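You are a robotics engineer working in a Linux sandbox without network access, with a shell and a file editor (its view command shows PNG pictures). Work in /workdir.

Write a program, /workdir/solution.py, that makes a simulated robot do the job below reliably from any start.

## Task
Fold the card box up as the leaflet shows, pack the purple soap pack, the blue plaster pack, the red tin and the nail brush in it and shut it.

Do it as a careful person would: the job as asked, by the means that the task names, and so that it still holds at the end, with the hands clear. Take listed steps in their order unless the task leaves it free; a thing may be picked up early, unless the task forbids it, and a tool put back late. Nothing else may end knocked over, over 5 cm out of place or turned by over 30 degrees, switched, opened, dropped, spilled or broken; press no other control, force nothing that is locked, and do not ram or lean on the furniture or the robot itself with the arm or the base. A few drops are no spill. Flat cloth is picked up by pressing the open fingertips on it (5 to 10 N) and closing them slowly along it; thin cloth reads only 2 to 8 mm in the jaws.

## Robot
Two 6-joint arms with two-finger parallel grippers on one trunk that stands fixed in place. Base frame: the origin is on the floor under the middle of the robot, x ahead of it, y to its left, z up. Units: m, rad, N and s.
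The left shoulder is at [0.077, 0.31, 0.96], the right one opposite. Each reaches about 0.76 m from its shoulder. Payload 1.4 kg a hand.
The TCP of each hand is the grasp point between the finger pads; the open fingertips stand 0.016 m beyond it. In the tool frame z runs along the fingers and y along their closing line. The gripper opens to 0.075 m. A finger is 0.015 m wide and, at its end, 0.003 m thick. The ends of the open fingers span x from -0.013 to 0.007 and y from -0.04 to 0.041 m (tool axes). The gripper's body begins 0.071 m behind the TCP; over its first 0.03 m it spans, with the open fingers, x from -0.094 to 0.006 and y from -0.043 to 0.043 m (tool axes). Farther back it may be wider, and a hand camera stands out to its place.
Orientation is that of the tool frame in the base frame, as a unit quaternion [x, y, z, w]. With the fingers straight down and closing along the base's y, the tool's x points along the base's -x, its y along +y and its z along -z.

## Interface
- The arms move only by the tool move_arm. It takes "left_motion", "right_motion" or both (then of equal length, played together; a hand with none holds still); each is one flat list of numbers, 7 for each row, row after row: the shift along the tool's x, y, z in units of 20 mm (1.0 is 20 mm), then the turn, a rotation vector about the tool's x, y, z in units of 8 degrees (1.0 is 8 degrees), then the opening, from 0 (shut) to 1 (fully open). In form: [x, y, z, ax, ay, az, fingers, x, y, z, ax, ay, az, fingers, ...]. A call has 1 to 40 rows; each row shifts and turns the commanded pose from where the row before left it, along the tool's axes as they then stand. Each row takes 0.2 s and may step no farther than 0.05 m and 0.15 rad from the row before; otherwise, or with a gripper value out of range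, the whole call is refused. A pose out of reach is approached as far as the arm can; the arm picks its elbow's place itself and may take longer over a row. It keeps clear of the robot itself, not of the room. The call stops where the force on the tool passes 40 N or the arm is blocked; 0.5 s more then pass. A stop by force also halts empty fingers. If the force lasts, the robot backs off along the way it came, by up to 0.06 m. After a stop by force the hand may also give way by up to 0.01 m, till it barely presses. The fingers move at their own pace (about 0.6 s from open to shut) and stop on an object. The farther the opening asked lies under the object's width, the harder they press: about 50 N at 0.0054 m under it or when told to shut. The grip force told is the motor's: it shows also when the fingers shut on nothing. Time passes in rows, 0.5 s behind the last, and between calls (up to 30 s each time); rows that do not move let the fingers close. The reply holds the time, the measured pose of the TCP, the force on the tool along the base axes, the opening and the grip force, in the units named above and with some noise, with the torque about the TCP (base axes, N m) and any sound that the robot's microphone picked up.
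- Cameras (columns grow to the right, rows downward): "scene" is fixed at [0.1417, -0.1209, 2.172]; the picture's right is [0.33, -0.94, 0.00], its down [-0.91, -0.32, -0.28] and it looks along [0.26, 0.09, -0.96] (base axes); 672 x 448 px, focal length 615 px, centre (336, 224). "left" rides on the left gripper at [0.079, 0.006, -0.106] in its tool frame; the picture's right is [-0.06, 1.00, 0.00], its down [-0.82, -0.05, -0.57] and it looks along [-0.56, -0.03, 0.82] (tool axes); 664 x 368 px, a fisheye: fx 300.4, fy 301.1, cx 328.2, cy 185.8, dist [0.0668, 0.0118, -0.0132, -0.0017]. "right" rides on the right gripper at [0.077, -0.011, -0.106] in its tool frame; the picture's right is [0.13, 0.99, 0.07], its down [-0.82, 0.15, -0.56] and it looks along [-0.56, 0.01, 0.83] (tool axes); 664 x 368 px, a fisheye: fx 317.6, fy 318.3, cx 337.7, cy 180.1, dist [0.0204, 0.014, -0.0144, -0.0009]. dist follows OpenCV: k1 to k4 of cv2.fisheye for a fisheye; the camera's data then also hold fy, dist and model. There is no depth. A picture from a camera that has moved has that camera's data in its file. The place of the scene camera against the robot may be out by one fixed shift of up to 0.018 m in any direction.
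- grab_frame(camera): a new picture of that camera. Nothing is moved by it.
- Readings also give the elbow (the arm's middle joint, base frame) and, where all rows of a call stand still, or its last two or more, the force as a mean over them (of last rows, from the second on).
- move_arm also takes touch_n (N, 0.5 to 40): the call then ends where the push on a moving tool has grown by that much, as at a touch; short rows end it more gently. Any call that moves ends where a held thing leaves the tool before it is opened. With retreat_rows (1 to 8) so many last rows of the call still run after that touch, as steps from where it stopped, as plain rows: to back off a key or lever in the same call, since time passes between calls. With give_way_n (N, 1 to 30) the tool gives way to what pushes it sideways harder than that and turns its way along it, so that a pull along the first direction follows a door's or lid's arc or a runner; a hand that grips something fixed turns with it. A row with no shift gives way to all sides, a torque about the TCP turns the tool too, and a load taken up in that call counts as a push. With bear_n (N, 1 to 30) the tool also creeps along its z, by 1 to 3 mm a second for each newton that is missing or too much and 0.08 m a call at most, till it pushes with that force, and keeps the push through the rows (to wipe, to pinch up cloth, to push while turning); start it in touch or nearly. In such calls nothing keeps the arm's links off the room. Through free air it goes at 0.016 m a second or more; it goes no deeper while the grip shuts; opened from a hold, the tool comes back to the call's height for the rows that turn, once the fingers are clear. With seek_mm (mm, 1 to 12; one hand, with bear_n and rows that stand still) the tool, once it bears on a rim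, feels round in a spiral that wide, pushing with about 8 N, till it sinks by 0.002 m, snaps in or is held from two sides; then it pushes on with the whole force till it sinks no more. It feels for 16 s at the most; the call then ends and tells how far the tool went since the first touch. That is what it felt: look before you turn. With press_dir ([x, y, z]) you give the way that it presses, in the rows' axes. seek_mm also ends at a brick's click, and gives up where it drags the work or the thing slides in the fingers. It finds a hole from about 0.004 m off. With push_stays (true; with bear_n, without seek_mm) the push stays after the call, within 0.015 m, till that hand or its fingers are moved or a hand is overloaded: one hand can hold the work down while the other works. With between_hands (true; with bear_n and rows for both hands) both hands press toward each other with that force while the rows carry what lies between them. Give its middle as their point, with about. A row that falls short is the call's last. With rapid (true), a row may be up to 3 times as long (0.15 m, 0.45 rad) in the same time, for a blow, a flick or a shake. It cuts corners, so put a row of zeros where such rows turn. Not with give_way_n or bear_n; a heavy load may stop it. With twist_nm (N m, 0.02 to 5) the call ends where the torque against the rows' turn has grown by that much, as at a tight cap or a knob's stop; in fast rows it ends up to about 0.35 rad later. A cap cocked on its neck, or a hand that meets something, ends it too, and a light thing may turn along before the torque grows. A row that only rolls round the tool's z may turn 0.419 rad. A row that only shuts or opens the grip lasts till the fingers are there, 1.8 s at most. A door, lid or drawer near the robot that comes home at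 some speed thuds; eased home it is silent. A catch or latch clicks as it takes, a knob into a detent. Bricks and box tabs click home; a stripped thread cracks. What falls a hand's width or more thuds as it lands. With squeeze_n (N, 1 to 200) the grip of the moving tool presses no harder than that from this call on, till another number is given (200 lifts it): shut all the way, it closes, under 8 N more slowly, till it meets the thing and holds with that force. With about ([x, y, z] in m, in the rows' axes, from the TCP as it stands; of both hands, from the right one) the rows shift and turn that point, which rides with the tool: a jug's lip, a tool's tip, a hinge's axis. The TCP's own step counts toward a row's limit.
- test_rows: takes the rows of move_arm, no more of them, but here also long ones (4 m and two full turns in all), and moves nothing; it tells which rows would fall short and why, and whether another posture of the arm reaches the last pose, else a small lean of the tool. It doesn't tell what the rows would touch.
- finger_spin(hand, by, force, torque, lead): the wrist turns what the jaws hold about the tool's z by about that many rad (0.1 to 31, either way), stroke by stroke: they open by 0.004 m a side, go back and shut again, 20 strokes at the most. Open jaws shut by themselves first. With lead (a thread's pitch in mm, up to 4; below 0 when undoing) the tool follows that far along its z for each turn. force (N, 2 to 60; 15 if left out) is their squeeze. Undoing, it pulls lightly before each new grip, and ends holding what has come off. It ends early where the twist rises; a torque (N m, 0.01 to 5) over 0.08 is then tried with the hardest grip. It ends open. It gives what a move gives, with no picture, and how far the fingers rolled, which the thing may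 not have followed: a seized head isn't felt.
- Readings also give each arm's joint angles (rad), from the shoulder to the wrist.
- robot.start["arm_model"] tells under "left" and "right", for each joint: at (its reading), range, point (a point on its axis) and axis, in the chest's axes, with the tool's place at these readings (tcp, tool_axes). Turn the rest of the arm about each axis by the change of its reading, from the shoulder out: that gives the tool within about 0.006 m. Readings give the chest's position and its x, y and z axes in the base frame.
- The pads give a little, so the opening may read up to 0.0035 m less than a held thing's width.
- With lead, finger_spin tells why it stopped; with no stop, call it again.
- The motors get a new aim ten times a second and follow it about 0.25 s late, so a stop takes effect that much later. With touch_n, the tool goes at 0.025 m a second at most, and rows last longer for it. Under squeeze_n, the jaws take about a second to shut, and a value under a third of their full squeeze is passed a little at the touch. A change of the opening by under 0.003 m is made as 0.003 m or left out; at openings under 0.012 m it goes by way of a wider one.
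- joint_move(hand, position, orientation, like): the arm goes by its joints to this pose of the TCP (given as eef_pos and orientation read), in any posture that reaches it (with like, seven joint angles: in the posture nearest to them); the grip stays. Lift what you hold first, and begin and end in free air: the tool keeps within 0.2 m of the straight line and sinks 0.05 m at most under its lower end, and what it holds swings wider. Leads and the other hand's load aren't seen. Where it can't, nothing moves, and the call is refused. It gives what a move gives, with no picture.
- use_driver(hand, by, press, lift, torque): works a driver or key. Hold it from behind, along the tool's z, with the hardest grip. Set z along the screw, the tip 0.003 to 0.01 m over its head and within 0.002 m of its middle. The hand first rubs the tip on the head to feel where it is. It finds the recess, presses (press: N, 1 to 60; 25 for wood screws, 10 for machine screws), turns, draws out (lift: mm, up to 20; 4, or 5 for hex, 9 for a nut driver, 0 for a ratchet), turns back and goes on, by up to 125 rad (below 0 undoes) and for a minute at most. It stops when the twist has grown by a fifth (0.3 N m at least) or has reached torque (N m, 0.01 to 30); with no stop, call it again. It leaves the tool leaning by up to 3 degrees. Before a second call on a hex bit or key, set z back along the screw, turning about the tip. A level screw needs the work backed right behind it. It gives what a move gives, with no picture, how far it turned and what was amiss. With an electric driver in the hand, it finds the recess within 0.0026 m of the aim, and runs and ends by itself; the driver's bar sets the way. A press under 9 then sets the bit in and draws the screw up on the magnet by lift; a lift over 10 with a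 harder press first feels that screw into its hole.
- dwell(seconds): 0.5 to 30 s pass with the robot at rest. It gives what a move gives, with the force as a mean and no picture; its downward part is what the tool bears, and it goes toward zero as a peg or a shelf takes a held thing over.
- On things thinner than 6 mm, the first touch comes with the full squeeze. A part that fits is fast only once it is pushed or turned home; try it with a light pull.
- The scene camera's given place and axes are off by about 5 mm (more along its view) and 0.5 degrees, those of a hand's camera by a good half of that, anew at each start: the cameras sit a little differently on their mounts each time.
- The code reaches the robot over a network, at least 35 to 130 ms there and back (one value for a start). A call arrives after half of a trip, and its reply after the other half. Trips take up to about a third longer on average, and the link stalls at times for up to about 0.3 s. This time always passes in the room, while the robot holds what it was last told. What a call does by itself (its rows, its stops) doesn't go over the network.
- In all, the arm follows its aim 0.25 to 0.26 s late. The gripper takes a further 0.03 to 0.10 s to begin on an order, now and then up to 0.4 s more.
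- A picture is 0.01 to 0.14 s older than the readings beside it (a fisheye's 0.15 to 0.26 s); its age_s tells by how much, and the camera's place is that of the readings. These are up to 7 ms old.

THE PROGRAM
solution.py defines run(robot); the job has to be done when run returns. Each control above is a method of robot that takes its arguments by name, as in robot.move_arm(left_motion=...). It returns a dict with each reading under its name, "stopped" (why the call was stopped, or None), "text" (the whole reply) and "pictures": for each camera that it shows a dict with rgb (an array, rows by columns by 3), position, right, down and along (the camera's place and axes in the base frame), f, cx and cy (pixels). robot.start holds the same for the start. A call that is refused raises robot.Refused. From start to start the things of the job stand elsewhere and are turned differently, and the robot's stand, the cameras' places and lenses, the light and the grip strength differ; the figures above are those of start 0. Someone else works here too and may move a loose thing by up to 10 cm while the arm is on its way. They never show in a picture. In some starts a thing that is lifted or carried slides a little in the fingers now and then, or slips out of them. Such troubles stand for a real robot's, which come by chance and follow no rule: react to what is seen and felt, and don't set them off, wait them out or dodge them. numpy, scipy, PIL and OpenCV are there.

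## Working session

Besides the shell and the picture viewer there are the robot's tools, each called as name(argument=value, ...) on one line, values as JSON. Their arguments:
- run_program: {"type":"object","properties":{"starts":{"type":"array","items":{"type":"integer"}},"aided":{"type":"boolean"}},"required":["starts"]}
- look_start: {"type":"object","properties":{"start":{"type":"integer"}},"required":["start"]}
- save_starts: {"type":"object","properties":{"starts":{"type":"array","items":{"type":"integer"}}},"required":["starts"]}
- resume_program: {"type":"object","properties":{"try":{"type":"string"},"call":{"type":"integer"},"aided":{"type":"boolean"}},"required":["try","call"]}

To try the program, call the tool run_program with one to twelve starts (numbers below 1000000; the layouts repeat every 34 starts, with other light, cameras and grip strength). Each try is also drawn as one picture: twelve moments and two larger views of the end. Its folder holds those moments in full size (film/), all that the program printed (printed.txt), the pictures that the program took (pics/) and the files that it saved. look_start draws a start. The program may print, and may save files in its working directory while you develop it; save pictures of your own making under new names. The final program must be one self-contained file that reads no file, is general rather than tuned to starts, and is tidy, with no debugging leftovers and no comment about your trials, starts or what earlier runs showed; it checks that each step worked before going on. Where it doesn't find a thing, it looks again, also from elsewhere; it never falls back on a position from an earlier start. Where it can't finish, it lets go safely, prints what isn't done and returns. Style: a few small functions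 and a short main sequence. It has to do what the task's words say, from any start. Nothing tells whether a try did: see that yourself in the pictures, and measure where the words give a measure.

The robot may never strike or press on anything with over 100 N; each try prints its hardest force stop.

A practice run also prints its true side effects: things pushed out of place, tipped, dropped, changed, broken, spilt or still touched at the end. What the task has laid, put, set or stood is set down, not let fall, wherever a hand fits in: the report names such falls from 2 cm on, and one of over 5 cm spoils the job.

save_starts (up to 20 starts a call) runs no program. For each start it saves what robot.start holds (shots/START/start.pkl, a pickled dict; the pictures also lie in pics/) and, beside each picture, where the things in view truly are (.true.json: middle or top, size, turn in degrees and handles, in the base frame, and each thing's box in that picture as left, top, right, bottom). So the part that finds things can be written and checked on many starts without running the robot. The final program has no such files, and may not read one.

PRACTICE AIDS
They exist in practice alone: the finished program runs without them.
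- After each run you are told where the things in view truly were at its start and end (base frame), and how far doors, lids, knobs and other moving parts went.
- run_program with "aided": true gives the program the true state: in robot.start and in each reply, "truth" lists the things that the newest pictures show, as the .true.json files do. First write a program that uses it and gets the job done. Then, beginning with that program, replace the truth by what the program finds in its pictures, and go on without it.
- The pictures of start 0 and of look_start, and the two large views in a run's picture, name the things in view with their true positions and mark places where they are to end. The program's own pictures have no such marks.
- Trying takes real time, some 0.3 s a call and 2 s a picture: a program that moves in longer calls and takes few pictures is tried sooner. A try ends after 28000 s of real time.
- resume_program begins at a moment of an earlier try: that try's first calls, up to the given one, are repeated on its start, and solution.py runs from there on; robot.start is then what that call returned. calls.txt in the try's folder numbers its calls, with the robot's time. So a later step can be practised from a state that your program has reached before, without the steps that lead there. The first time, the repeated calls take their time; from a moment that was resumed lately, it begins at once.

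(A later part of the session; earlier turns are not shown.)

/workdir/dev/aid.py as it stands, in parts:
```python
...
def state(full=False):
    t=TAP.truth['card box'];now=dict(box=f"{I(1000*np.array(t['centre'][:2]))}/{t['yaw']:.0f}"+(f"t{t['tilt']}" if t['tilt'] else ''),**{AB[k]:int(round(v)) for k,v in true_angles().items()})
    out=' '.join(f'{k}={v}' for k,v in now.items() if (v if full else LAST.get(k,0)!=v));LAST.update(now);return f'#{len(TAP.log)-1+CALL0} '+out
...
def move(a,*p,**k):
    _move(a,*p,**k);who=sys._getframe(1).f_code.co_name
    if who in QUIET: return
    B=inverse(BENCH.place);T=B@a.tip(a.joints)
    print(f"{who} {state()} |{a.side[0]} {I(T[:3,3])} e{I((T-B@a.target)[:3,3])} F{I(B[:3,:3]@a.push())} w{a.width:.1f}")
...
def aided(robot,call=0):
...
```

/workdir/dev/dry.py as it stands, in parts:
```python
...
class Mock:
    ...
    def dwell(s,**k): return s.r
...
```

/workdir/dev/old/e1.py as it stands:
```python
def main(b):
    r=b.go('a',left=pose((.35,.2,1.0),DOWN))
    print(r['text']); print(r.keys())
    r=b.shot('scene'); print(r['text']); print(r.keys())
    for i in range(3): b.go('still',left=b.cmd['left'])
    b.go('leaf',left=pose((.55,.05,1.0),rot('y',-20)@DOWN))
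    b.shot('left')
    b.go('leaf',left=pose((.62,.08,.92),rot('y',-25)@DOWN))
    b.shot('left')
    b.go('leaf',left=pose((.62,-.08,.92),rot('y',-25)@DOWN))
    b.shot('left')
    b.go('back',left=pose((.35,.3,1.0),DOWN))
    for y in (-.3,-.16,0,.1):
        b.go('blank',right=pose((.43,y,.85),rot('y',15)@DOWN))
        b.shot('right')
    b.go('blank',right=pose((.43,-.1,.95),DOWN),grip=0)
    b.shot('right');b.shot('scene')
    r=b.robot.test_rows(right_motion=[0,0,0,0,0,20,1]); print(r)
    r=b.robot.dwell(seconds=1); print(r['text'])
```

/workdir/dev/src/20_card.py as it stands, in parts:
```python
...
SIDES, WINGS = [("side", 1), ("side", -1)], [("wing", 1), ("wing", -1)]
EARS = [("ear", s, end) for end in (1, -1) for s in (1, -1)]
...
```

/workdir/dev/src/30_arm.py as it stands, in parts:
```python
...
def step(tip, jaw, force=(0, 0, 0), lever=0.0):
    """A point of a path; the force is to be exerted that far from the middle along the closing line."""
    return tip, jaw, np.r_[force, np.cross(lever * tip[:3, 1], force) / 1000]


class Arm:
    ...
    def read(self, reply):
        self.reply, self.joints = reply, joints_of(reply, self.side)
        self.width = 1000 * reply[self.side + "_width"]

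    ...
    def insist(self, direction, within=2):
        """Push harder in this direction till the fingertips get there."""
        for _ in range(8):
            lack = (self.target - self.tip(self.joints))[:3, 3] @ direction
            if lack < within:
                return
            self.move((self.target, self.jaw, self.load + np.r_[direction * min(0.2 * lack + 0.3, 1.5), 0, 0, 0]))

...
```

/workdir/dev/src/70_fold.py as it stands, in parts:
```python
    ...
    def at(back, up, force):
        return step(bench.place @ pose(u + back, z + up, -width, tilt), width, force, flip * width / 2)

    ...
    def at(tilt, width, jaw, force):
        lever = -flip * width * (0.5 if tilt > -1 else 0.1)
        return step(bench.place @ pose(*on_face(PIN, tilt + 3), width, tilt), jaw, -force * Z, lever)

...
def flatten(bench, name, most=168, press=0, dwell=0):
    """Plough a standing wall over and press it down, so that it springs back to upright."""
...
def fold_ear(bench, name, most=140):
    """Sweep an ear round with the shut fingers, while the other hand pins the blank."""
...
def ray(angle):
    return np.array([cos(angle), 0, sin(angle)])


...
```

```bash
cd /workdir/dev; cat src/10_kin.py src/20_card.py src/30_arm.py
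```

```text
from itertools import product

import cv2
import numpy as np
from scipy.ndimage import gaussian_filter1d, map_coordinates
from scipy.optimize import least_squares
from scipy.spatial.transform import Rotation


class Trouble(Exception):
    """A step went wrong."""


# ---------------------------------------------------------------- poses (mm, degrees; single or stacked)

X, Y, Z = np.eye(3)
DOWN = np.diag([-1.0, 1.0, -1.0, 1.0])


def sin(degrees):
    return np.sin(np.radians(degrees))


def cos(degrees):
    return np.cos(np.radians(degrees))


def atan(y, x):
    return np.degrees(np.arctan2(y, x))


def length(v):
    return np.linalg.norm(v, axis=-1)


def unit(v):
    return v / (length(v)[..., None] + 1e-12)


def shift(x=0.0, y=0.0, z=0.0):
    out = np.tile(np.eye(4), np.broadcast(x, y, z).shape + (1, 1))
    out[..., 0, 3], out[..., 1, 3], out[..., 2, 3] = x, y, z
    return out


def turn(axis, degrees):
    cross, angle = np.zeros((4, 4)), np.asarray(degrees, float)[..., None, None]
    cross[[2, 0, 1], [1, 2, 0]] = axis
    cross = cross - cross.T
    return np.eye(4) + sin(angle) * cross + (1 - cos(angle)) * (cross @ cross)


def turn_of(frame):
    return Rotation.from_matrix(frame[:3, :3]).as_rotvec(degrees=True)


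def nudge(move, twist):
    return shift(*move) @ turn(unit(twist), length(twist))


def inverse(frame):
    return np.linalg.inv(frame)


def carry(frame, points):
    """Points given in a frame, in that frame's parent."""
    points = np.asarray(points, float)
    origin = frame[..., :3, 3] if points.ndim == 1 else frame[..., None, :3, 3]
    return points @ np.swapaxes(frame[..., :3, :3], -1, -2) + origin


def blend(a, b, share):
    step = inverse(a) @ b
    return a @ nudge(share * step[:3, 3], share * turn_of(step))


# ---------------------------------------------------------------- arm geometry

SIDE = {"left": 1, "right": -1}
LINKS = [((0, 0, 0), Z), ((20, 0, 0), Y), ((0, 0, 264), Y), ((245, 0, 60), Y), ((0, 0, -74), X), ((0, 0, 0), Z)]
LOW = np.array([-148.0, -88, -88, -178, -88, -118])
HIGH = np.array([148.0, 118, 85, -1, 88, 118])
TIP = shift(z=16)  # the fingertips' frame in the tool frame
FLANGE = shift(-44, 0, -166.3) @ DOWN @ TIP
JAW = 75.0
BULK = np.array(  # the arm as balls (link, centre, radius); the last three are the fingers
    [(6, x, y, -100, 15) for x in (-82, -44, -6) for y in (-32, 32)]
    + [(6, -44, 0, -135, 31), (6, 45, 0, -131, 12), (6, 88, 0, -133, 24), (6, -50, 0, -65, 12)]
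    + [(4, 0, 0, -5, 34), (3, 69, 0, -76, 36), (3, 52, 0, -38, 32), (3, 5, 0, 0, 50)]
    + [(2, x, 0, 60, 39) for x in (200, 150, 100, 50)]
    + [(6, -18, 0, -65, 26), (6, -15, 0, -38, 18), (6, -6, 0, -18, 12)],
    float,
)
RADIUS = BULK[:, 4]


def joints_of(reply, side):
    q, s = np.degrees(reply[side + "_joint angles"]), SIDE[side]
    return np.array([-s * q[0], q[1], q[3] - 90, q[4] - 90, s * (q[5] - 90), s * q[6]])


def tip_of(reply, side):
    twist = Rotation.from_quat(reply[side + "_orientation"]).as_rotvec(degrees=True)
    return nudge(1000 * np.array(reply[side + "_eef_pos"]), twist) @ TIP


def shoulder(side):
    return np.array([60.0, 300 * SIDE[side], 960])


def link_frames(side, joints):
    """The frames of the six joints and, last, of the fingertips."""
    frame, out = shift(*shoulder(side)), []
    for k, (offset, axis) in enumerate(LINKS):
        frame = frame @ shift(*offset) @ turn(axis, joints[..., k])
        out.append(frame)
    return out + [frame @ FLANGE]


def solve_joints(side, tips):
    """Joint angles for fingertip poses and their margin to the limits (negative: out of reach)."""
    flange = tips @ inverse(FLANGE)
    x, y, z = np.moveaxis(flange[..., :3, 3] - shoulder(side), -1, 0)
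    m = turn(Z, -atan(y, x)) @ flange
    pitch = atan(m[..., 0, 2], m[..., 2, 2])
    out, up = np.hypot(x, y) - 20 + 74 * sin(pitch), z + 74 * cos(pitch)
    span, upper, fore = np.hypot(out, up), 264, np.hypot(245, 60)
    bend = np.degrees(np.arccos(np.clip((span**2 - upper**2 - fore**2) / (2 * upper * fore), -1, 1)))
    lift = atan(out, up) - atan(fore * sin(bend), upper + fore * cos(bend))
    elbow = bend - atan(245, 60)
    sway, roll = -atan(m[..., 1, 2], length(m[..., 1, :2])), atan(m[..., 1, 0], m[..., 1, 1])
    joints = np.stack([atan(y, x), lift, elbow, pitch - lift - elbow, sway, roll], axis=-1)
    return joints, np.minimum(np.minimum(joints - LOW, HIGH - joints).min(-1), (upper + fore - span) / 2)


# ---------------------------------------------------------------- the blank
# Its frame: origin in the middle of the bottom, in the card's mid-plane, y toward the lid.

HALF = 1.5  # half the card's thickness
SIDES, WINGS = [("side", 1), ("side", -1)], [("wing", 1), ("wing", -1)]
EARS = [("ear", s, end) for end in (1, -1) for s in (1, -1)]


def mirrored(half):
    return half + [(-x, y) for x, y in half[::-1]]


def cut_pattern():
    """Each panel's parent, a point on its crease, its direction from there and its outline."""
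    tabbed = [(37, -187.5), (38, -190.3), (69, -190.3), (70, -187.5), (91.5, -187.5), (94, -139.4)]
    cut = {
        "bottom": (None, (0, 0), X, mirrored([(96.6, -81.6), (96.6, 81.6)])),
        "front": ("bottom", (0, -81.6), -Y, mirrored([(98, -132.7), (98, -81.6)])),
        "rim": ("front", (0, -132.7), -Y, mirrored([(94, -139.4), (94, -132.7)])),
        "inner": ("rim", (0, -139.4), -Y, mirrored(tabbed)),
        "back": ("bottom", (0, 81.6), Y, mirrored([(98, 81.6), (98, 132.5)])),
        "lid": ("back", (0, 132.5), Y, mirrored([(93.5, 132.5), (93.5, 285.6)])),
        "flap": ("lid", (0, 285.6), Y, mirrored([(88, 285.6), (76.5, 328)])),
    }
    side = np.array([(96.6, -78.3), (147.8, -78.3), (147.8, 78.3), (96.6, 78.3)])
    ear = np.array([(100, 78.3), (145.5, 78.3), (145.5, 119), (135.5, 137), (100, 137)])
    wing = np.array([(92, 140), (103, 143), (113, 151), (125, 167), (135.5, 187), (135.5, 262.5), (92, 279)])
    for s in (1, -1):
        cut["side", s] = ("bottom", (96.6 * s, 0), s * X, side * (s, 1))
        cut["wing", s] = ("lid", (92 * s, 225), s * X, wing * (s, 1))
        for end in (1, -1):
            cut["ear", s, end] = (("side", s), (96.6 * s, 78.3 * end), end * Y, ear * (s, end))
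    return cut


CUT = cut_pattern()
PARENT = {name: part[0] for name, part in CUT.items()}
# A crease's frame has x into its panel and z off the card's inner face.
CREASE = {name: shift(*at) @ turn(Z, atan(out[1], out[0])) for name, (_, at, out, _) in CUT.items()}
OUTLINE = {name: carry(inverse(CREASE[name]), np.pad(part[3], ((0, 0), (0, 1)))) for name, part in CUT.items()}
DEPTH = {name: outline[:, 0].max() for name, outline in OUTLINE.items()} | {"inner": 48.1}


def panel_frames(place, angles):
    """The frame of each panel at its crease, for a blank at this place folded by these angles."""
    frames = {}
    for name, parent in PARENT.items():
        flat = frames[parent] @ inverse(CREASE[parent]) if parent else place
        frames[name] = flat @ CREASE[name] @ turn(-Y, angles.get(name, 0))
    return frames


def card_distance(points, frames):
    """How far each point is from the nearest of these panels."""
    gap = np.full(points.shape[:-1], np.inf)
    for name, frame in frames.items():
        local = carry(inverse(frame), points)
        gap = np.minimum(gap, length(local - np.clip(local, OUTLINE[name].min(0), OUTLINE[name].max(0))))
    return gap - HALF


def springs_to(angle):
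    """Where a crease comes to rest after it was bent this far."""
    return 0.635 * angle - 14


def strain(name, angle, rest):
    """The moment (N mm) that holds a crease at this angle."""
    return 0.72 * np.ptp(OUTLINE[name][:, 1]) * np.clip((angle - rest) / (0.5 * rest + 18), -1, 1)


# ---------------------------------------------------------------- moving an arm

STIFFNESS = np.radians([80, 80, 80, 10, 10, 10])  # N m a degree
FRICTION = np.array([0.2, 0.18, 0.77, 0.63, 0.63, 0.5])  # degrees that a joint trails its aim


def step(tip, jaw, force=(0, 0, 0), lever=0.0):
    """A point of a path; the force is to be exerted that far from the middle along the closing line."""
    return tip, jaw, np.r_[force, np.cross(lever * tip[:3, 1], force) / 1000]


class Arm:
    """One arm. Its soft joints are aimed ahead by their friction and by the load that is wanted."""

    def __init__(self, robot, side):
        self.robot, self.side, self.other, self.adrift = robot, side, None, False
        self.error = np.zeros(15)  # of the joints' zeros, the shoulder's place and the camera's mount
        self.read(robot.start)
        self.jaw = self.width
        self.restart()

    def read(self, reply):
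        self.reply, self.joints = reply, joints_of(reply, self.side)
        self.width = 1000 * reply[self.side + "_width"]

    def restart(self):
        self.aim, self.goal, self.target = tip_of(self.reply, self.side), self.joints, self.tip(self.joints)
        self.lead, self.load = np.zeros(6), np.zeros(6)

    def tip(self, joints, error=None):
        error = self.error if error is None else error
        return shift(*error[6:9]) @ link_frames(self.side, joints + error[:6])[-1]

    def solve(self, tips):
        joints, _ = solve_joints(self.side, shift(*-self.error[6:9]) @ tips)
        joints = joints - self.error[:6]
        return joints, np.minimum(np.minimum(joints - LOW, HIGH - joints).min(-1), (joints[..., 2] + 64) / 2)

    def balls(self, joints):
        frames = link_frames(self.side, joints + self.error[:6])
        return np.stack([carry(frames[int(b[0])], b[1:4]) for b in BULK], axis=-2) + self.error[6:9]

    def levers(self, joints):
        """The joints' torques for each unit of force and moment at the fingertips."""
        *frames, tip = link_frames(self.side, joints)
        axes = np.array([frame[:3, :3] @ axis for frame, (_, axis) in zip(frames, LINKS)])
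        return np.c_[np.cross(axes, tip[:3, 3] - np.array(frames)[:, :3, 3]) / 1000, axes]

    def drag(self, joints):
        """The shoulder's friction grows with the weight that it holds out."""
        frames = link_frames(self.side, joints)
        reach = [length((frames[k][:3, 3] - shoulder(self.side))[:2]) - 20 for k in (2, 3, 4, 6)]
        return FRICTION + np.eye(6)[1] * abs(np.dot(reach, (1.2, 0.48, 1.2, 0.34))) / 1000

    def aim_for(self, tip, load):
        joints, margin = self.solve(tip)
        if margin < -5:
            raise Trouble(f"out of the {self.side} hand's reach")
        drag = self.drag(joints)
        lead = self.lead + 10 * (joints - self.goal)
        self.lead = np.clip(lead, np.minimum(-drag, self.lead), np.maximum(drag, self.lead))
        self.goal, self.target, self.load = joints, tip, load
        aim = joints + self.lead + self.levers(joints) @ load / STIFFNESS
        return link_frames(self.side, np.clip(aim, LOW, HIGH))[-1]

    def note(self, reply):
        cut_short = reply["stopped"] or "out of reach" in reply["text"]
        for arm in (self, self.other):
            arm.read(reply)
            if cut_short:
                arm.restart()
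                arm.adrift = True
        if cut_short:
            raise Trouble(reply["stopped"] or f"the {self.side} hand fell short")

    def regain(self):
        """Make the commanded pose known again, after a call that was cut short."""
        tool = self.aim @ inverse(TIP)
        self.note(self.robot.joint_move(hand=self.side, position=(tool[:3, 3] / 1000).tolist(),
                                        orientation=Rotation.from_matrix(tool[:3, :3]).as_quat().tolist(),
                                        like=self.reply[self.side + "_joint angles"]))
        self.adrift = False

    def send(self, aims, **options):
        """Play a list of (aim, jaw) as rows."""
        rows = []
        for aim, jaw in aims:
            whole = TIP @ inverse(self.aim) @ aim @ inverse(TIP)
            count = int(max(length(whole[:3, 3]) / 45, length(turn_of(whole)) / 8)) + 1
            marks = [blend(np.eye(4), whole, k / count) for k in range(count + 1)]
            for part in inverse(marks[:-1]) @ marks[1:]:
                rows.append([*part[:3, 3] / 20, *turn_of(part) / 8, np.clip(jaw / JAW, 0, 1)])
            self.aim, self.jaw = aim, jaw
        for k in range(0, len(rows), 40):
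            self.note(self.robot.move_arm(**{self.side + "_motion": np.ravel(rows[k:k + 40]).tolist()}, **options))

    def move(self, *path, pace=25, **options):
        """Go through these steps in straight lines, pace mm a row."""
        aims, jaw = [], self.jaw
        for tip, opening, load in path:
            start, start_load, way = self.target, self.load, inverse(self.target) @ tip
            count = max(length(way[:3, 3]), abs(opening - jaw)) / pace, length(turn_of(way)) / min(6, pace)
            for share in np.linspace(0, 1, int(max(count)) + 2)[1:]:
                aim = self.aim_for(blend(start, tip, share), start_load + share * (load - start_load))
                aims.append((aim, jaw + share * (opening - jaw)))
            jaw = opening
        self.send(aims + aims[-1:], **options)

    def grip(self, jaw, squeeze=200):
        self.send([(self.aim, jaw)] * 3, squeeze_n=squeeze)

    def settle(self, within=1.5):
        """Work off what the joints still lack."""
        for _ in range(4):
            if length((self.tip(self.joints) - self.target)[:3, 3]) < within:
                return
            lack, drag = self.goal - self.joints, self.drag(self.goal)
            lead = np.where(np.sign(lack) * self.lead > drag / 2, self.lead + lack, 0.75 * np.sign(lack) * drag)
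            self.lead = np.clip(np.where(abs(lack) < 0.08, self.lead, lead), -2 * drag, 2 * drag)
            self.send([(self.aim_for(self.target, self.load), self.jaw)] * 2)

    def insist(self, direction, within=2):
        """Push harder in this direction till the fingertips get there."""
        for _ in range(8):
            lack = (self.target - self.tip(self.joints))[:3, 3] @ direction
            if lack < within:
                return
            self.move((self.target, self.jaw, self.load + np.r_[direction * min(0.2 * lack + 0.3, 1.5), 0, 0, 0]))

    def push(self):
        """The force that the fingertips exert, from how far the joints trail."""
        weight = 1 / (self.drag(self.joints) * STIFFNESS)
        torque = (solve_joints(self.side, self.aim)[0] - self.joints - self.lead) * STIFFNESS
        return np.linalg.lstsq(self.levers(self.joints)[:, :3] * weight[:, None], torque * weight, rcond=None)[0]

    def stance(self, points, lean=0, sway=0, roll=0):
        """Fingers down at these points, leaning back toward the shoulder and sideways, and rolled."""
        x, y, z = np.moveaxis(np.asarray(points, float), -1, 0)
        bearing = atan(y - shoulder(self.side)[1], x - shoulder(self.side)[0])
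        return shift(x, y, z) @ turn(Z, bearing) @ turn(-Y, lean) @ turn(X, sway) @ turn(Z, roll) @ DOWN
```

```bash
cd /workdir/dev; cat src/60_bench.py src/70_fold.py
```

```text
# ---------------------------------------------------------------- the two arms at the table

TUCKED = np.array([0.0, 0, 5, -12, 0, 0])  # hand drawn in and up
PLATE = (180, np.inf, 895)  # front and top of what the arms stand on
CLEAR, AMPLE = 5.0, 14.0  # mm of room (or thirds of a degree to a joint's end) that do, and that are plenty


class Bench:
    """The arms, and what is known of the blank and the table."""

    def __init__(self, robot):
        self.robot, self.arms = robot, [Arm(robot, side) for side in SIDE]
        self.arms[0].other, self.arms[1].other = self.arms[::-1]
        self.place, self.angles, self.table = None, dict.fromkeys(PARENT, 0.0), None

    def frames(self, state=None, place=np.eye(4)):
        return panel_frames(place, self.angles | (state or {}))

    def room(self, arm, joints, place, state=None, fingers=True, avoid=None):
        """The least room round the arm in these postures: to the table, the robot, the card and the balls to avoid."""
        count = len(RADIUS) - 3 * (not fingers)
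        balls, radius = arm.balls(joints)[..., :count, :], RADIUS[:count]
        raised = {k: f for k, f in self.frames(state).items() if carry(f, OUTLINE[k])[:, 2].max() > 6}
        gap = card_distance(carry(inverse(place), balls), raised)
        gap = np.minimum(gap, balls[..., 2] - place[2, 3] + 30 * (np.arange(count) >= len(RADIUS) - 3))
        gap = np.minimum(gap, self.table.distance(balls))
        gap = np.minimum(gap, length(np.maximum(balls - PLATE, 0)))
        gap = np.minimum(gap, length((balls - shoulder(arm.side))[..., :2]) - 70 + np.maximum(balls[..., 2] - 1060, 0))
        if avoid is not None:
            apart = length(balls[..., None, None, :] - avoid.reshape(-1, len(RADIUS), 3)) - RADIUS
            gap = np.minimum(gap, apart.min((-1, -2)) - 15)
        return (gap - radius).min(-1)

    def rate(self, arm, ways, states, place, **checks):
        """The room that each way (poses in the blank's frame, one for each state of the card) leaves this arm."""
        joints, margin = arm.solve(place @ ways)
        score = np.minimum(3 * margin.min(-1), AMPLE)
        for k, state in enumerate(states):
            ok = score > 0
            if ok.any():
                score[ok] = np.minimum(score[ok], self.room(arm, joints[ok, k], place, state, **checks))
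        return score

    def choose(self, options, way, states, cost, arms=None, may_slide=True, **checks):
        """The best arm and option for a stroke; the blank is first slid elsewhere if none suits."""
        options, arms = list(options), arms or self.arms
        ways, costs = np.array([way(*option) for option in options]), np.array([cost(*option) for option in options])

        def scores(place):
            return np.array([self.rate(arm, ways, states, place, **checks) for arm in arms])

        for _ in range(3 * may_slide):
            if scores(self.place).max() >= CLEAR:
                break
            slide(self, self.nearest_place(lambda place: scores(place).max()))
        score = scores(self.place)
        if score.max() < 0:
            raise Trouble("no hand gets there")
        a, k = np.unravel_index(np.argmax(score - costs - 10 * np.maximum(CLEAR - score, 0)), score.shape)
        return arms[a], options[k]

    def nearest_place(self, score):
        moves = np.array(list(product(range(-140, 81, 20), range(-240, 241, 30), range(-64, 65, 8))))
        best = CLEAR, None
        for dx, dy, yaw in moves[np.argsort(length(moves * (1, 1, 4)))]:
            place = shift(dx, dy) @ self.place @ turn(Z, yaw)
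            if self.table.takes(self.frames(), self.place, place):
                best = max(best, (score(place), place), key=lambda pair: pair[0])
                if best[0] > 2 * CLEAR:
                    break
        if best[1] is None:
            raise Trouble("no place on the table suits")
        return best[1]

    def travel(self, arm, tip, jaw):
        """Go through free air, drawing the hand in as far as that takes."""
        start, end = arm.goal, arm.solve(tip)[0]
        best = None
        for tuck in (0, 0.2, 0.4, 0.7, 1):
            corners = [start, *(j + tuck * (TUCKED - j) * (0, 1, 1, 1, 1, 0) for j in (start, end)), end]
            path = np.concatenate([np.linspace(a, b, int(abs(b - a).max() / 5) + 2)[1:] for a, b in zip(corners, corners[1:])])
            room = self.room(arm, path, self.place, avoid=arm.other.balls(arm.other.joints))
            if best is None or room.min() > best[0] + 2:
                best = room.min(), path
            if room.min() >= min(25, room[0] - 1, room[-1] - 1):
                break
        arm.move(*(step(pose, jaw) for pose in arm.tip(best[1])), pace=45)

    def park(self, *arms):
        for arm in arms or self.arms:
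            rest = TUCKED + np.eye(6)[0] * 55 * SIDE[arm.side]
            if abs(arm.goal - rest).max() > 8:
                self.travel(arm, arm.tip(rest), arm.jaw)
            if arm.adrift:
                arm.regain()

    def press(self, arm, tip, jaw, force):
        self.travel(arm, shift(z=70) @ tip, jaw)
        arm.move(step(shift(z=12) @ tip, jaw))
        arm.move(step(tip, jaw), step(tip, jaw, force), pace=6)

    def lift(self, arm, height=70):
        tip = arm.tip(arm.joints)
        arm.move(step(tip, arm.jaw), step(shift(z=height) @ tip, arm.jaw), pace=14)

    def hold(self, worker, way, spots, states, force, idle=True):
        """The other hand pins the blank at the first of these spots that leaves the worker its way."""
        arm, local = worker.other, inverse(self.place)

        def poses(k, *stance):
            tip = arm.stance(carry(self.place, (*spots[k], HALF)), *stance)
            return [local @ tip] * len(states) + [local @ shift(z=70) @ tip]

        options = product(range(len(spots)), (5, 20, 35), (-25, 0, 25), (-70, -35, 0, 35, 70))
        _, option = self.choose(options, poses, states, lambda k, lean, sway, roll: k + np.hypot(lean, sway) / 20 + abs(roll) / 100,
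                                [arm], False, avoid=worker.balls(worker.solve(self.place @ np.array(way))[0]))
        if idle:
            self.park(worker)
        self.press(arm, self.place @ poses(*option)[0], 2, force)

    def let_go(self, worker):
        self.park(worker)
        self.lift(worker.other)
        self.park(worker.other)


# ---------------------------------------------------------------- folding

PIN = 5  # how far from the crease the inner finger pins a panel


def astride(name, along, slant, flip):
    """Poses with the jaws across a crease: inner fingertip at (u, z) from it, that wide open, tilted inward."""
    style = turn(X, slant) @ turn(Z, -90 * flip) @ DOWN
    return lambda u, z, width, tilt: CREASE[name] @ shift(u, along, z) @ turn(-Y, tilt) @ shift(width / 2) @ style


def on_face(radius, angle):
    return radius * cos(angle) - HALF * sin(angle), radius * sin(angle) + HALF * cos(angle)


def meet_edge(bench, arm, name, pose, flip, u, z, width, tilt):
    """Slide the outer fingertip in along the table, a little past (u, z), where it meets the panel's edge and nudges the blank."""
    out = (bench.place @ CREASE[name])[:3, 0]

    def at(back, up, force):
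        return step(bench.place @ pose(u + back, z + up, -width, tilt), width, force, flip * width / 2)

    arm.move(at(14, 14, 0 * Z))
    arm.move(at(14, 0, 0 * Z), at(14, 0, -3.5 * Z), pace=5)
    bench.place = shift(z=(arm.tip(arm.joints) - arm.target)[2, 3]) @ bench.place
    arm.move(at(12, 0, -0.7 * Z), at(-6, 0, -0.7 * (Z + out)), pace=5)
    arm.insist(-out)
    gone = (carry(arm.tip(arm.joints), flip * width / 2 * Y) - carry(bench.place @ CREASE[name], u * X)) @ out
    bench.place = shift(*gone * out) @ bench.place


def crack(bench, arm, name, pose, flip, most):
    """Pin a flat panel by its crease with one finger, clamp its edge with the other and rock it, so that it stays up a little."""
    span = DEPTH[name] - PIN

    def at(tilt, width, jaw, force):
        lever = -flip * width * (0.5 if tilt > -1 else 0.1)
        return step(bench.place @ pose(*on_face(PIN, tilt + 3), width, tilt), jaw, -force * Z, lever)

    def check():
        if arm.width < span - 9:
            raise Trouble("the fingers lost the card's edge")

    meet_edge(bench, arm, name, pose, flip, DEPTH[name], -HALF, span + 2, -8)
    arm.move(at(-3, span, span + 2, 13), pace=2)
    arm.grip(0, 12)
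    check()
    arm.move(*(at(tilt, arm.width, 0, 13) for tilt in np.linspace(0, most, 4)), pace=3)
    check()
    rest, arm.jaw = springs_to(most + 3) + 2, arm.width
    arm.move(at(rest + 2, arm.width, arm.width - 3, 8), pace=6)
    arm.move(at(rest, span + 5, span + 5, 7), at(-3, span + 5, span + 5, 7), pace=6, squeeze_n=200)
    bench.angles[name] = rest


def scoop(bench, arm, name, pose, flip):
    """Close the jaws on a panel that is off the table, which stands it up between them. Gives the tips' height on it."""
    depth, angle = DEPTH[name], bench.angles[name]
    radius = max(PIN, depth - 17 / sin(angle + 3))
    width, bite = (depth - radius) * cos(angle + 3) + 3 * sin(angle), (depth - radius) * sin(angle + 3)

    def at(radius, angle, width, jaw, force, up=0):
        return step(bench.place @ shift(z=up) @ pose(*on_face(radius, angle), width, -3), jaw, -force * Z, -flip * width / 3)

    arm.move(at(radius, angle, width + 10, width + 10, 5), at(radius, angle, width, max(width - 3, 14), 7), pace=5)
    for widths in np.array_split(np.linspace(width - 3, 3, 9)[1:], 3):
        arm.move(*(at(depth - np.hypot(bite, w + 2), atan(bite, w + 2) - 3, w, w * (w > 12), 6) for w in widths), pace=3)
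    return depth - bite


def take_wall(bench, names, to=None):
    """Grip one of these walls, flat or leaning outward: so that it can be tilted far in, or be led to that place."""

    def way(name, along, slant, flip, tilt):
        pose = astride(name, along * OUTLINE[name][:, 1].min(), slant, flip)
        last = pose(*on_face(34, 90 + tilt), 3, tilt) if to is None else inverse(bench.place) @ to @ pose(0, 60, 3, 0)
        return [pose(6, HALF, 50, -3), pose(6, 60, 50, 0), pose(3, 6, 42, tilt * (bench.angles[name] < 10)), last]

    options = product(names, (-0.2, 0, 0.2) if 'inner' in names else (-0.5, 0, 0.5), (0,), (1, -1), (30, 38, 46, 54))
    arm, option = bench.choose(options, way, [dict.fromkeys(names, 0)] * 3, lambda *o: abs(o[1]) + abs(o[2]) / 30 - o[4] / 2,
                               may_slide=to is None, fingers=False)
    name, along, slant, flip, tilt = option
    pose = astride(name, along * OUTLINE[name][:, 1].min(), slant, flip)
    bench.park(arm.other)
    bench.travel(arm, bench.place @ pose(0, 70, 50, 0), 50)
    bench.look(arm)
    if bench.angles[name] < 10:
        crack(bench, arm, name, pose, flip, tilt)
    radius = scoop(bench, arm, name, pose, flip)
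    return arm, name, inverse(CREASE[name] @ turn(-Y, 90)) @ pose(-HALF, radius, 3, 0), tilt


SLANTS = (-30, -15, 0, 15, 30)


def lead(bench, arm, name, grip, states, force=-4 * Z):
    """Lead a gripped panel through these states, with this force on it."""
    for state in states:
        arm.move(step(bench.frames(state, bench.place)[name] @ grip, 0, bench.place[:3, :3] @ force), pace=5)
    bench.angles |= states[-1]


def release(arm):
    arm.move(step(arm.target, 30), step(arm.target @ shift(z=-40), 30), pace=8)


def fold_wall(bench, name):
    arm, _, grip, tilt = take_wall(bench, [name])
    lead(bench, arm, name, grip, [{name: 90 + tilt * share} for share in (0, 0.3, 0.7, 1, 0.7, 0.3, 0)])
    release(arm)
    bench.look(arm)


def flatten(bench, name, most=168, press=0, dwell=0):
    """Plough a standing wall over and press it down, so that it springs back to upright."""
    depth, rest, crease = DEPTH[name], bench.angles[name], CREASE[name]
    course = np.linspace(rest, most, 9)

    def stroke(along, heading, slope, slant):
        """Poses and forces in the crease's frame; the side of the fingers that meets the wall overhangs by slope."""
        flank = atan(max(0.95 * cos(heading), 0) + 0.2 * abs(sin(heading)), 1)
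        style = turn(Y, flank - slope) @ turn(X, slant) @ turn(Z, 180 + heading) @ DOWN
        for angle in course:
            tip = depth * ray(angle) - 17 * ray(max(angle, 90 + slope)) + 5 * ray(angle - 90) + along * Y
            aslant = max(0, 105 + slope - angle)
            moment = strain(name, angle, rest)
            yield shift(*tip) @ style, ray(angle + 90 + aslant) * moment / ((depth - 17 * (aslant < 10)) * cos(min(aslant, 70)))

    def way(*option):
        tips = [crease @ tip for tip, _ in stroke(*option)][::2]
        return tips + [shift(*12 * crease[:3, 0] + up * Z) @ tips[0] for up in (0, 45)]

    states = [{name: angle} for angle in course[::2]]
    options = product((-25, 25), range(-120, 121, 20), (25, 40), (-25, 0, 25))
    arm, option = bench.choose(options, way, states, lambda _, heading, slope, slant: abs(heading) / 30 - slope / 15 + abs(slant) / 12, fingers=False)
    middle = carry(crease, (-110, option[0], 0))[:2]
    spots = sorted(product((-50, 0, 50), (-40, 0, 40, 110, 170, 210, 250)), key=lambda spot: length(spot - middle))
    bench.hold(arm, way(*option), spots[:9], states, 1.5 * (bench.place @ crease)[:3, 0] - 12 * Z)
    bench.travel(arm, bench.place @ way(*option)[-1], 0)
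    bench.look(arm)
    at = bench.place @ crease
    path = [step(at @ tip, 0, at[:3, :3] @ force) for tip, force in stroke(*option)]
    arm.move(step(bench.place @ way(*option)[-2], 0))
    arm.move(*path, pace=7)
    if press:
        arm.move(*(step(arm.target, 0, at[:3, :3] @ ray(248) * press * share) for share in (0.4, 0.6, 0.8, 1)))
    for _ in range(dwell):
        bench.robot.dwell(seconds=30)
    back = [tip for (tip, _, _), angle in zip(path, course) if angle > 65][::-1]
    arm.move(*(step(tip, 0) for tip in back), step(shift(*10 * at[:3, 0] + 50 * Z) @ back[-1], 0), pace=12)
    bench.let_go(arm)
    bench.look(arm)


BLADE = np.array([(x, y * t, -h) for h, t, xs in ((0, 2, (6, -5)), (20, 5.5, (6, -24))) for x in xs for y in (1, -1)])


def spots_near(point):
    return sorted(product((-50, 0, 50), (-160, -110, -40, 0, 40, 110, 170, 210, 250)), key=lambda spot: length(spot - point[:2]))


def fold_ear(bench, name, most=140):
    """Sweep an ear round with the shut fingers, while the other hand pins the blank."""
    _, s, end = name
    rest = bench.angles[name]
    course = np.linspace(rest, most, 9)

    def stroke(heading, follow, toward, lean):
        for angle in course:
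            ear = bench.frames({name: angle})[name]
            normal = ear[:3, 2]
            style = turn((-sin(toward), cos(toward), 0), lean) @ turn(Z, 90 * end + heading + follow * s * end * (angle - 90)) @ DOWN
            blade = carry(style, BLADE)
            tip = carry(ear, (40, -s * end * 38, -HALF)) - blade.mean(0) - normal * ((blade - blade.mean(0)) @ normal).max()
            yield shift(*tip) @ style, normal * (angle - max(rest, springs_to(angle))) / 45

    def way(*option):
        tips = [tip for tip, _ in stroke(*option)][::2]
        return tips + [shift(*-14 * bench.frames()[name][:3, 2] * (1, 1, 0) + up * Z) @ tips[0] for up in (0, 45)]

    states = [{name: angle} for angle in course[::2]]
    leans = [(0, 0), *product(range(0, 360, 45), (15, 30))]
    options = [(heading, follow, *lean) for heading, follow, lean in product(range(-90, 91, 30), (0, 0.6), leans)]
    arm, option = bench.choose(options, way, states, lambda heading, follow, _, lean: abs(heading) / 15 - 3 * follow + lean / 8, fingers=False)
    bench.hold(arm, way(*option), spots_near(bench.frames()[name][:3, 3]), states, -12 * Z)
    bench.travel(arm, bench.place @ way(*option)[-1], 0)
    bench.look(arm)
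    path = [step(bench.place @ tip, 0, bench.place[:3, :3] @ force) for tip, force in stroke(*option)]
    arm.move(step(bench.place @ way(*option)[-2], 0))
    arm.move(*path, pace=7)
    arm.move(*(step(tip, 0) for tip, _, _ in path[:4:-1]), step(shift(z=50) @ path[4][0], 0), pace=12)
    bench.let_go(arm)
    bench.look(arm)


ROLL = ("front", "rim", "inner")


def curl(bench):
    """Crease the top of the front wall, and leave the wall a little off the table."""
    arm, _, grip, tilt = take_wall(bench, ["inner"])

    def go(force, *course):
        lead(bench, arm, "inner", grip, [dict(zip(ROLL, angles)) for angles in course], force)

    go(-2 * Z, (0, 5, 70))
    bench.hold(arm, [bench.frames(dict(zip(ROLL, angles)))["inner"] @ grip for angles in ((0, 5, 70), (60, 0, 40))],
               [(0, -30), (0, -10)], [{}], -12 * Z, False)
    go(2.5 * Z, (15, 0, 65), (30, 0, 55))
    go(2.5 * Z + 1.7 * Y, (45, 0, 48), (60, 0, 40))
    go(0 * Z, (28, 0, 52))
    release(arm)
    bench.let_go(arm)
    bench.look(arm)


def ray(angle):
    return np.array([cos(angle), 0, sin(angle)])


def roll_front(bench):
    """One finger raises the front wall, the other rolls the inner wall over the ears, and the jaws pinch the two together."""
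    crease = CREASE["front"]

    def under(angle):
        return np.maximum(DEPTH["front"] * ray(angle) + HALF * ray(angle - 90) - 16 * ray(max(angle, 40)), (-99, 0, 1))

    def stroke(along, slant, flip):
        pose, rest = astride("front", along, slant, flip), bench.angles["front"]

        def at(outer, width, tilt, force=0 * X):
            return pose(outer[0], outer[2], -width, tilt), width, crease[:3, :3] @ force, flip * width / 2

        path = [at(under(rest) + (25, 0, up), JAW, -50) for up in (50, 0)]
        for angle in np.linspace(rest, 80, 4):
            path.append(at(under(angle), JAW, -50 - 15 * (angle > 65), ray(angle + 90) * min(3.7, (angle - rest) / 8)))
        for rim, fold in [(0, fold) for fold in np.linspace(bench.angles["inner"], 143, 7)] + [(25, 135), (63, 117)]:
            front = np.interp(rim + fold, (125, 170), (80, 90))
            face = inverse(crease) @ bench.frames(dict(zip(ROLL, (front, rim, fold))))["inner"]
            span = under(front) - carry(face, (np.interp(rim + fold, (120, 180), (28, 22)), 0, -HALF))
            path.append(at(under(front), length(span), atan(span[2], span[0]), -np.interp(rim + fold, (55, 75, 180), (0, 4, 4)) * Z))
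        return path

    def way(*option):
        return [point[0] for point in stroke(*option)]

    arm, option = bench.choose(product((-15, 15), (-20, 0, 20), (1, -1)), way, [dict.fromkeys(ROLL, 0)] * 15, lambda along, slant, flip: abs(slant) / 5 + along * flip / 30, fingers=False)
    bench.hold(arm, way(*option), [(0, y) for y in (60, 110, 170, 210, 250)], [{}], -2 * bench.place[:3, 1] - 12 * Z)
    bench.travel(arm, bench.place @ way(*option)[0], JAW)
    bench.look(arm)
    path, inward = stroke(*option), bench.place[:3, 1]
    arm.move(*(step(bench.place @ tip, width, bench.place[:3, :3] @ force, lever) for tip, width, force, lever in path[:6]), pace=7)
    arm.insist(inward)
    for tip, width, force, lever in path[6:]:
        arm.move(step(bench.place @ tip, width * (width > 12), force + (arm.load[:3] @ inward) * inward), pace=5, squeeze_n=30)
        if arm.width < 1:
            raise Trouble("the fingers slid off the wall")
        arm.insist(inward, 3)
        arm.insist(-inward, 3)
    arm.grip(0, 30)
    arm.move(step(arm.target, 0, -12 * Z), pace=5)
    arm.grip(0)
    arm.move(step(arm.target, 0, -12 * Z), pace=5)
    bench.robot.grab_frame(camera=arm.side)


def slide(bench, place):
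    """Take the blank by a side wall and slide it to another place."""
    arm, name, grip, _ = take_wall(bench, SIDES, place)
    held = bench.frames({name: 90})[name] @ grip
    arm.move(*(step(blend(bench.place, place, share) @ held, 0, -2 * Z) for share in np.linspace(0, 1, 5)), pace=8)
    bench.place = place
    release(arm)
    bench.look(arm)
```

```bash
cd /workdir/dev; cat aid.py e1.py b.sh v.sh
```

```text
# ======== dev layer
import pickle,sys
class Tap:
    def __init__(s,robot): s._r=robot;s.start=robot.start;s.Refused=robot.Refused;s.log=[dict(name='start',kw={},r=s._strip(robot.start))];s.truth={};s._t(robot.start)
    def _strip(s,r): return {k:({c:{a:b for a,b in p.items() if a!='rgb'} for c,p in v.items()} if k=='pictures' else v) for k,v in r.items()}
    def _t(s,r):
        s.fresh=r.get('truth',[])
        for t in r.get('truth',[]): s.truth[t['name'].replace('card box ','')]=t
    def __getattr__(s,n):
        def f(**kw):
            r=getattr(s._r,n)(**kw);s.log.append(dict(name=n,kw=kw,r=s._strip(r)));s._t(r)
            if n!='grab_frame':
              for l in r['text'].split('\n'):
                if l and not l.startswith(('left_','right_','chest','time_s','stops so far','left joints allow','right joints allow')): print('   >>',l[:200])
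            return r
        return f
np.set_printoptions(suppress=True,precision=1,linewidth=220)
TN={'front':'front wall','rim':'wall top','inner':'inner wall','back':'back wall','lid':'lid','flap':'lid flap'}
for s,n in((1,'right'),(-1,'left')): TN.update({('side',s):n+' side',('wing',s):n+' lid wing',('ear',s,1):n+' back ear',('ear',s,-1):n+' front ear'})
AB={k:''.join(w[0] for w in v.split()) for k,v in TN.items()}
def I(v): return ','.join(str(int(round(x))) for x in v)
def true_angles(): return {k:TAP.truth.get(v,{'now':globals().get('DRY',{}).get(k,0)})['now'] for k,v in TN.items()}
def box_true():
    t=TAP.truth['card box'];now={x['name'].replace('card box ',''):x for x in TAP.fresh}
    P={'left side':(-96.6,0),'right side':(96.6,0),'front wall':(0,-81.6),'back wall':(0,81.6)}
    a=np.array([(0,0)]+[P[k] for k in P if k in now]);c=1000*np.array([t['centre']]+[now[k]['pivot'] for k in P if k in now])
    x=least_squares(lambda x:np.r_[(carry(shift(x[0],x[1])@turn(Z,x[2]),np.c_[a,0*a[:,0]])-c)[:,:2].ravel(),x[2]-t['yaw']],[*c[0,:2],t['yaw']]).x
    return shift(x[0],x[1],BOXZ)@turn(Z,x[2])
BOXZ=742.5;LAST={};QUIET=('travel','lift','press')
def state(full=False):
    t=TAP.truth['card box'];now=dict(box=f"{I(1000*np.array(t['centre'][:2]))}/{t['yaw']:.0f}"+(f"t{t['tilt']}" if t['tilt'] else ''),**{AB[k]:int(round(v)) for k,v in true_angles().items()})
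    out=' '.join(f'{k}={v}' for k,v in now.items() if (v if full else LAST.get(k,0)!=v));LAST.update(now);return f'#{len(TAP.log)-1+CALL0} '+out
_move=Arm.move
def move(a,*p,**k):
    _move(a,*p,**k);who=sys._getframe(1).f_code.co_name
    if who in QUIET: return
    B=inverse(BENCH.place);T=B@a.tip(a.joints)
    print(f"{who} {state()} |{a.side[0]} {I(T[:3,3])} e{I((T-B@a.target)[:3,3])} F{I(B[:3,:3]@a.push())} w{a.width:.1f}")
Arm.move=move
_choose=Bench.choose
def choose(b,*a,**k):
    r=_choose(b,*a,**k);print('CHOSE',sys._getframe(1).f_code.co_name,r[0].side,r[1]);return r
Bench.choose=choose
class FakeTable:
    def distance(s,p): return 640-p[...,0]+.3*(p[...,2]-742)
    def takes(s,frames,a,b): return 360<b[0,3] and max(carry(b@f,OUTLINE[k])[:,0].max() for k,f in frames.items())<625
def look(b,arm=None):
    b.place=box_true();b.angles|=true_angles()
CALL0=0
def aided(robot,call=0):
    global BENCH,CALL0
    CALL0=call;Bench.look=look;BENCH=b=Bench(robot);b.table=FakeTable();b.look()
    b.arms[0].error[:9]=0.8,0.35,1.09,0.39,-0.18,1.23,5.57,-0.74,4.74
    b.arms[1].error[:9]=0.64,0.1,0.86,-3.48,-2.13,1.67,-8.97,2.07,5.29
    if call:
        for a in b.arms:
            try: a.regain()
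            except robot.Refused: a.adrift=True
        b.look()
    return b
def run(robot):
    global TAP
    TAP=Tap(robot)
    try: main(TAP)
    except Exception:
        import traceback;print('\n'.join(l[:110] for l in traceback.format_exc().split('\n') if 'File' in l or 'Error' in l or 'Refused' in l or 'Trouble:' in l)[-600:])
    finally:
        if TAP.truth: print('END',state(True))
        pickle.dump(TAP.log,open('log.pkl','wb'));print(' '*3000)
TRY=('035',63)
DRY={SIDES[0]:73,SIDES[1]:69}
def main(robot):
    b=aided(robot,TRY[1])
    flatten(b,SIDES[0],146,17);print('==',state(True))
    flatten(b,SIDES[1],146,17,3);print('==',state(True))
    for e in EARS[::-1]: fold_ear(b,e)
    for e in SIDES: flatten(b,e,96);print('==',state(True))
#!/bin/bash
cd /workdir/dev; cat src/[1-7]*.py aid.py $1.py > ../solution.py; python3 dry.py 16 $2
#!/bin/bash
cd /workdir; dev/p.sh | cut -c1-260 | tail -${1:-70}; d=$(ls -dt runs/*/|head -1); python3 dev/mont.py 2 1 $(ls $d/pics/*.png 2>/dev/null| tail -${2:-1}) $(ls $d/film/*.png | tail -1)
```

```bash
cd /workdir/dev; python3 - <<'E'
p='src/70_fold.py';s=open(p).read()
s=s.replace("""    if press:
        arm.move(*(step(arm.target, 0, at[:3, :3] @ ray(248) * press * share) for share in (0.4, 0.6, 0.8, 1)))
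    for _ in range(dwell):
        bench.robot.dwell(seconds=30)
""","""    if dwell:
        arm.insist(at[:3, :3] @ ray(most + 76))
        bench.robot.dwell(seconds=dwell)
""").replace("def flatten(bench, name, most=168, press=0, dwell=0):","def flatten(bench, name, most=168, dwell=0):")
open(p,'w').write(s)
E
cat > e1.py <<'E'
TRY=('050',90)
DRY={SIDES[0]:78,SIDES[1]:81}
def main(robot):
    b=aided(robot,TRY[1])
    flatten(b,SIDES[0],162,30);print('==',state(True))
    flatten(b,SIDES[1],162,30);print('==',state(True))
    for e in EARS[::-1]: fold_ear(b,e,150);print('==',state(True))
    for e in SIDES: flatten(b,e,100);print('==',state(True))
E
./b.sh e1; ls ../runs | tail -3
```

```text
dry ok 6
048_start16
049_start16
050_start16
```

resume_program(try="050_start16", call=90, aided=true)

```text
start 16: the program ran to its end; ended at 780 s after 108 calls; force stops 0; side effects: none; picture: runs/051_start16/film.png
truly, at the start (base frame, m): card box middle [0.412, -0.129, 0.742], turned 1.0 degrees; purple soap pack middle [0.484, 0.269, 0.752], turned 66.0 degrees; card box inside top [0.412, -0.127, 0.744], turned 1.0 degrees; blue plaster pack middle [0.373, -0.433, 0.75], turned -16.0 degrees; red tin middle [0.596, 0.329, 0.75], turned -70.0 degrees; nail brush middle [0.553, -0.408, 0.752], turned 9.0 degrees; card box lid flap middle [0.408, 0.178, 0.742], turned to 0.0 degrees (shut 90.0, open 0.0); card box inner wall middle [0.414, -0.294, 0.742], turned to -0.0 degrees (shut 90.0, open 0.0); card box left front ear middle [0.291, -0.238, 0.742], turned to -0.0 degrees (shut 90.0, open 0.0); card box wall top middle [0.414, -0.265, 0.742], turned to -0.0 degrees (shut 90.0, open 0.0); card box left lid wing middle [0.297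, 0.082, 0.742], turned to 0.0 degrees (shut 90.0, open 0.0); card box front wall middle [0.413, -0.236, 0.742], turned to -0.0 degrees (shut 90.0, open 0.0); card box lid middle [0.409, 0.08, 0.742], turned to 0.0 degrees (shut 90.0, open 0.0)
truly, at the end (base frame, m): card box middle [0.45, -0.08, 0.743], turned -10.0 degrees; purple soap pack middle [0.489, 0.286, 0.752], turned 80.0 degrees; card box inside top [0.451, -0.078, 0.744], turned -10.0 degrees; blue plaster pack middle [0.373, -0.433, 0.75], turned -16.0 degrees; red tin middle [0.596, 0.329, 0.75], turned -70.0 degrees; nail brush middle [0.553, -0.408, 0.752], turned 9.0 degrees
truly, parts that move: card box lid flap turns from 90 (shut) to 0 (open) degrees: 0 at the start, 0 to 0 on the way, 0 at the end; card box inner wall turns from 90 (shut) to 0 (open) degrees: -0 at the start, -0 to 0.2 on the way, 0.1 at the end; card box left front ear turns from 90 (shut) to 0 (open) degrees: -0 at the start, -3 to 161.8 on the way, 83.4 at the end; card box wall top turns from 90 (shut) to 0 (open) degrees: -0 at the start, -0.1 to -0 on the way, -0.1 at the end; card box left lid wing turns from 90 (shut) to 0 (open) degrees: 0 at the start, 0 to 0.1 on the way, 0.1 at the end; card box front wall turns from 90 (shut) to 0 (open) degrees: -0 at the start, -0.1 to 0.2 on the way, 0 at the end; card box lid turns from 90 (shut) to 0 (open) degrees: 0 at the start, -0.1 to 0.6 on the way, 0 at the end; card box left side turns from 90 (shut) to 0 (open) degrees: 69.3 at the start, 69.3 to 136 on the way, 81.3 at the end
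```

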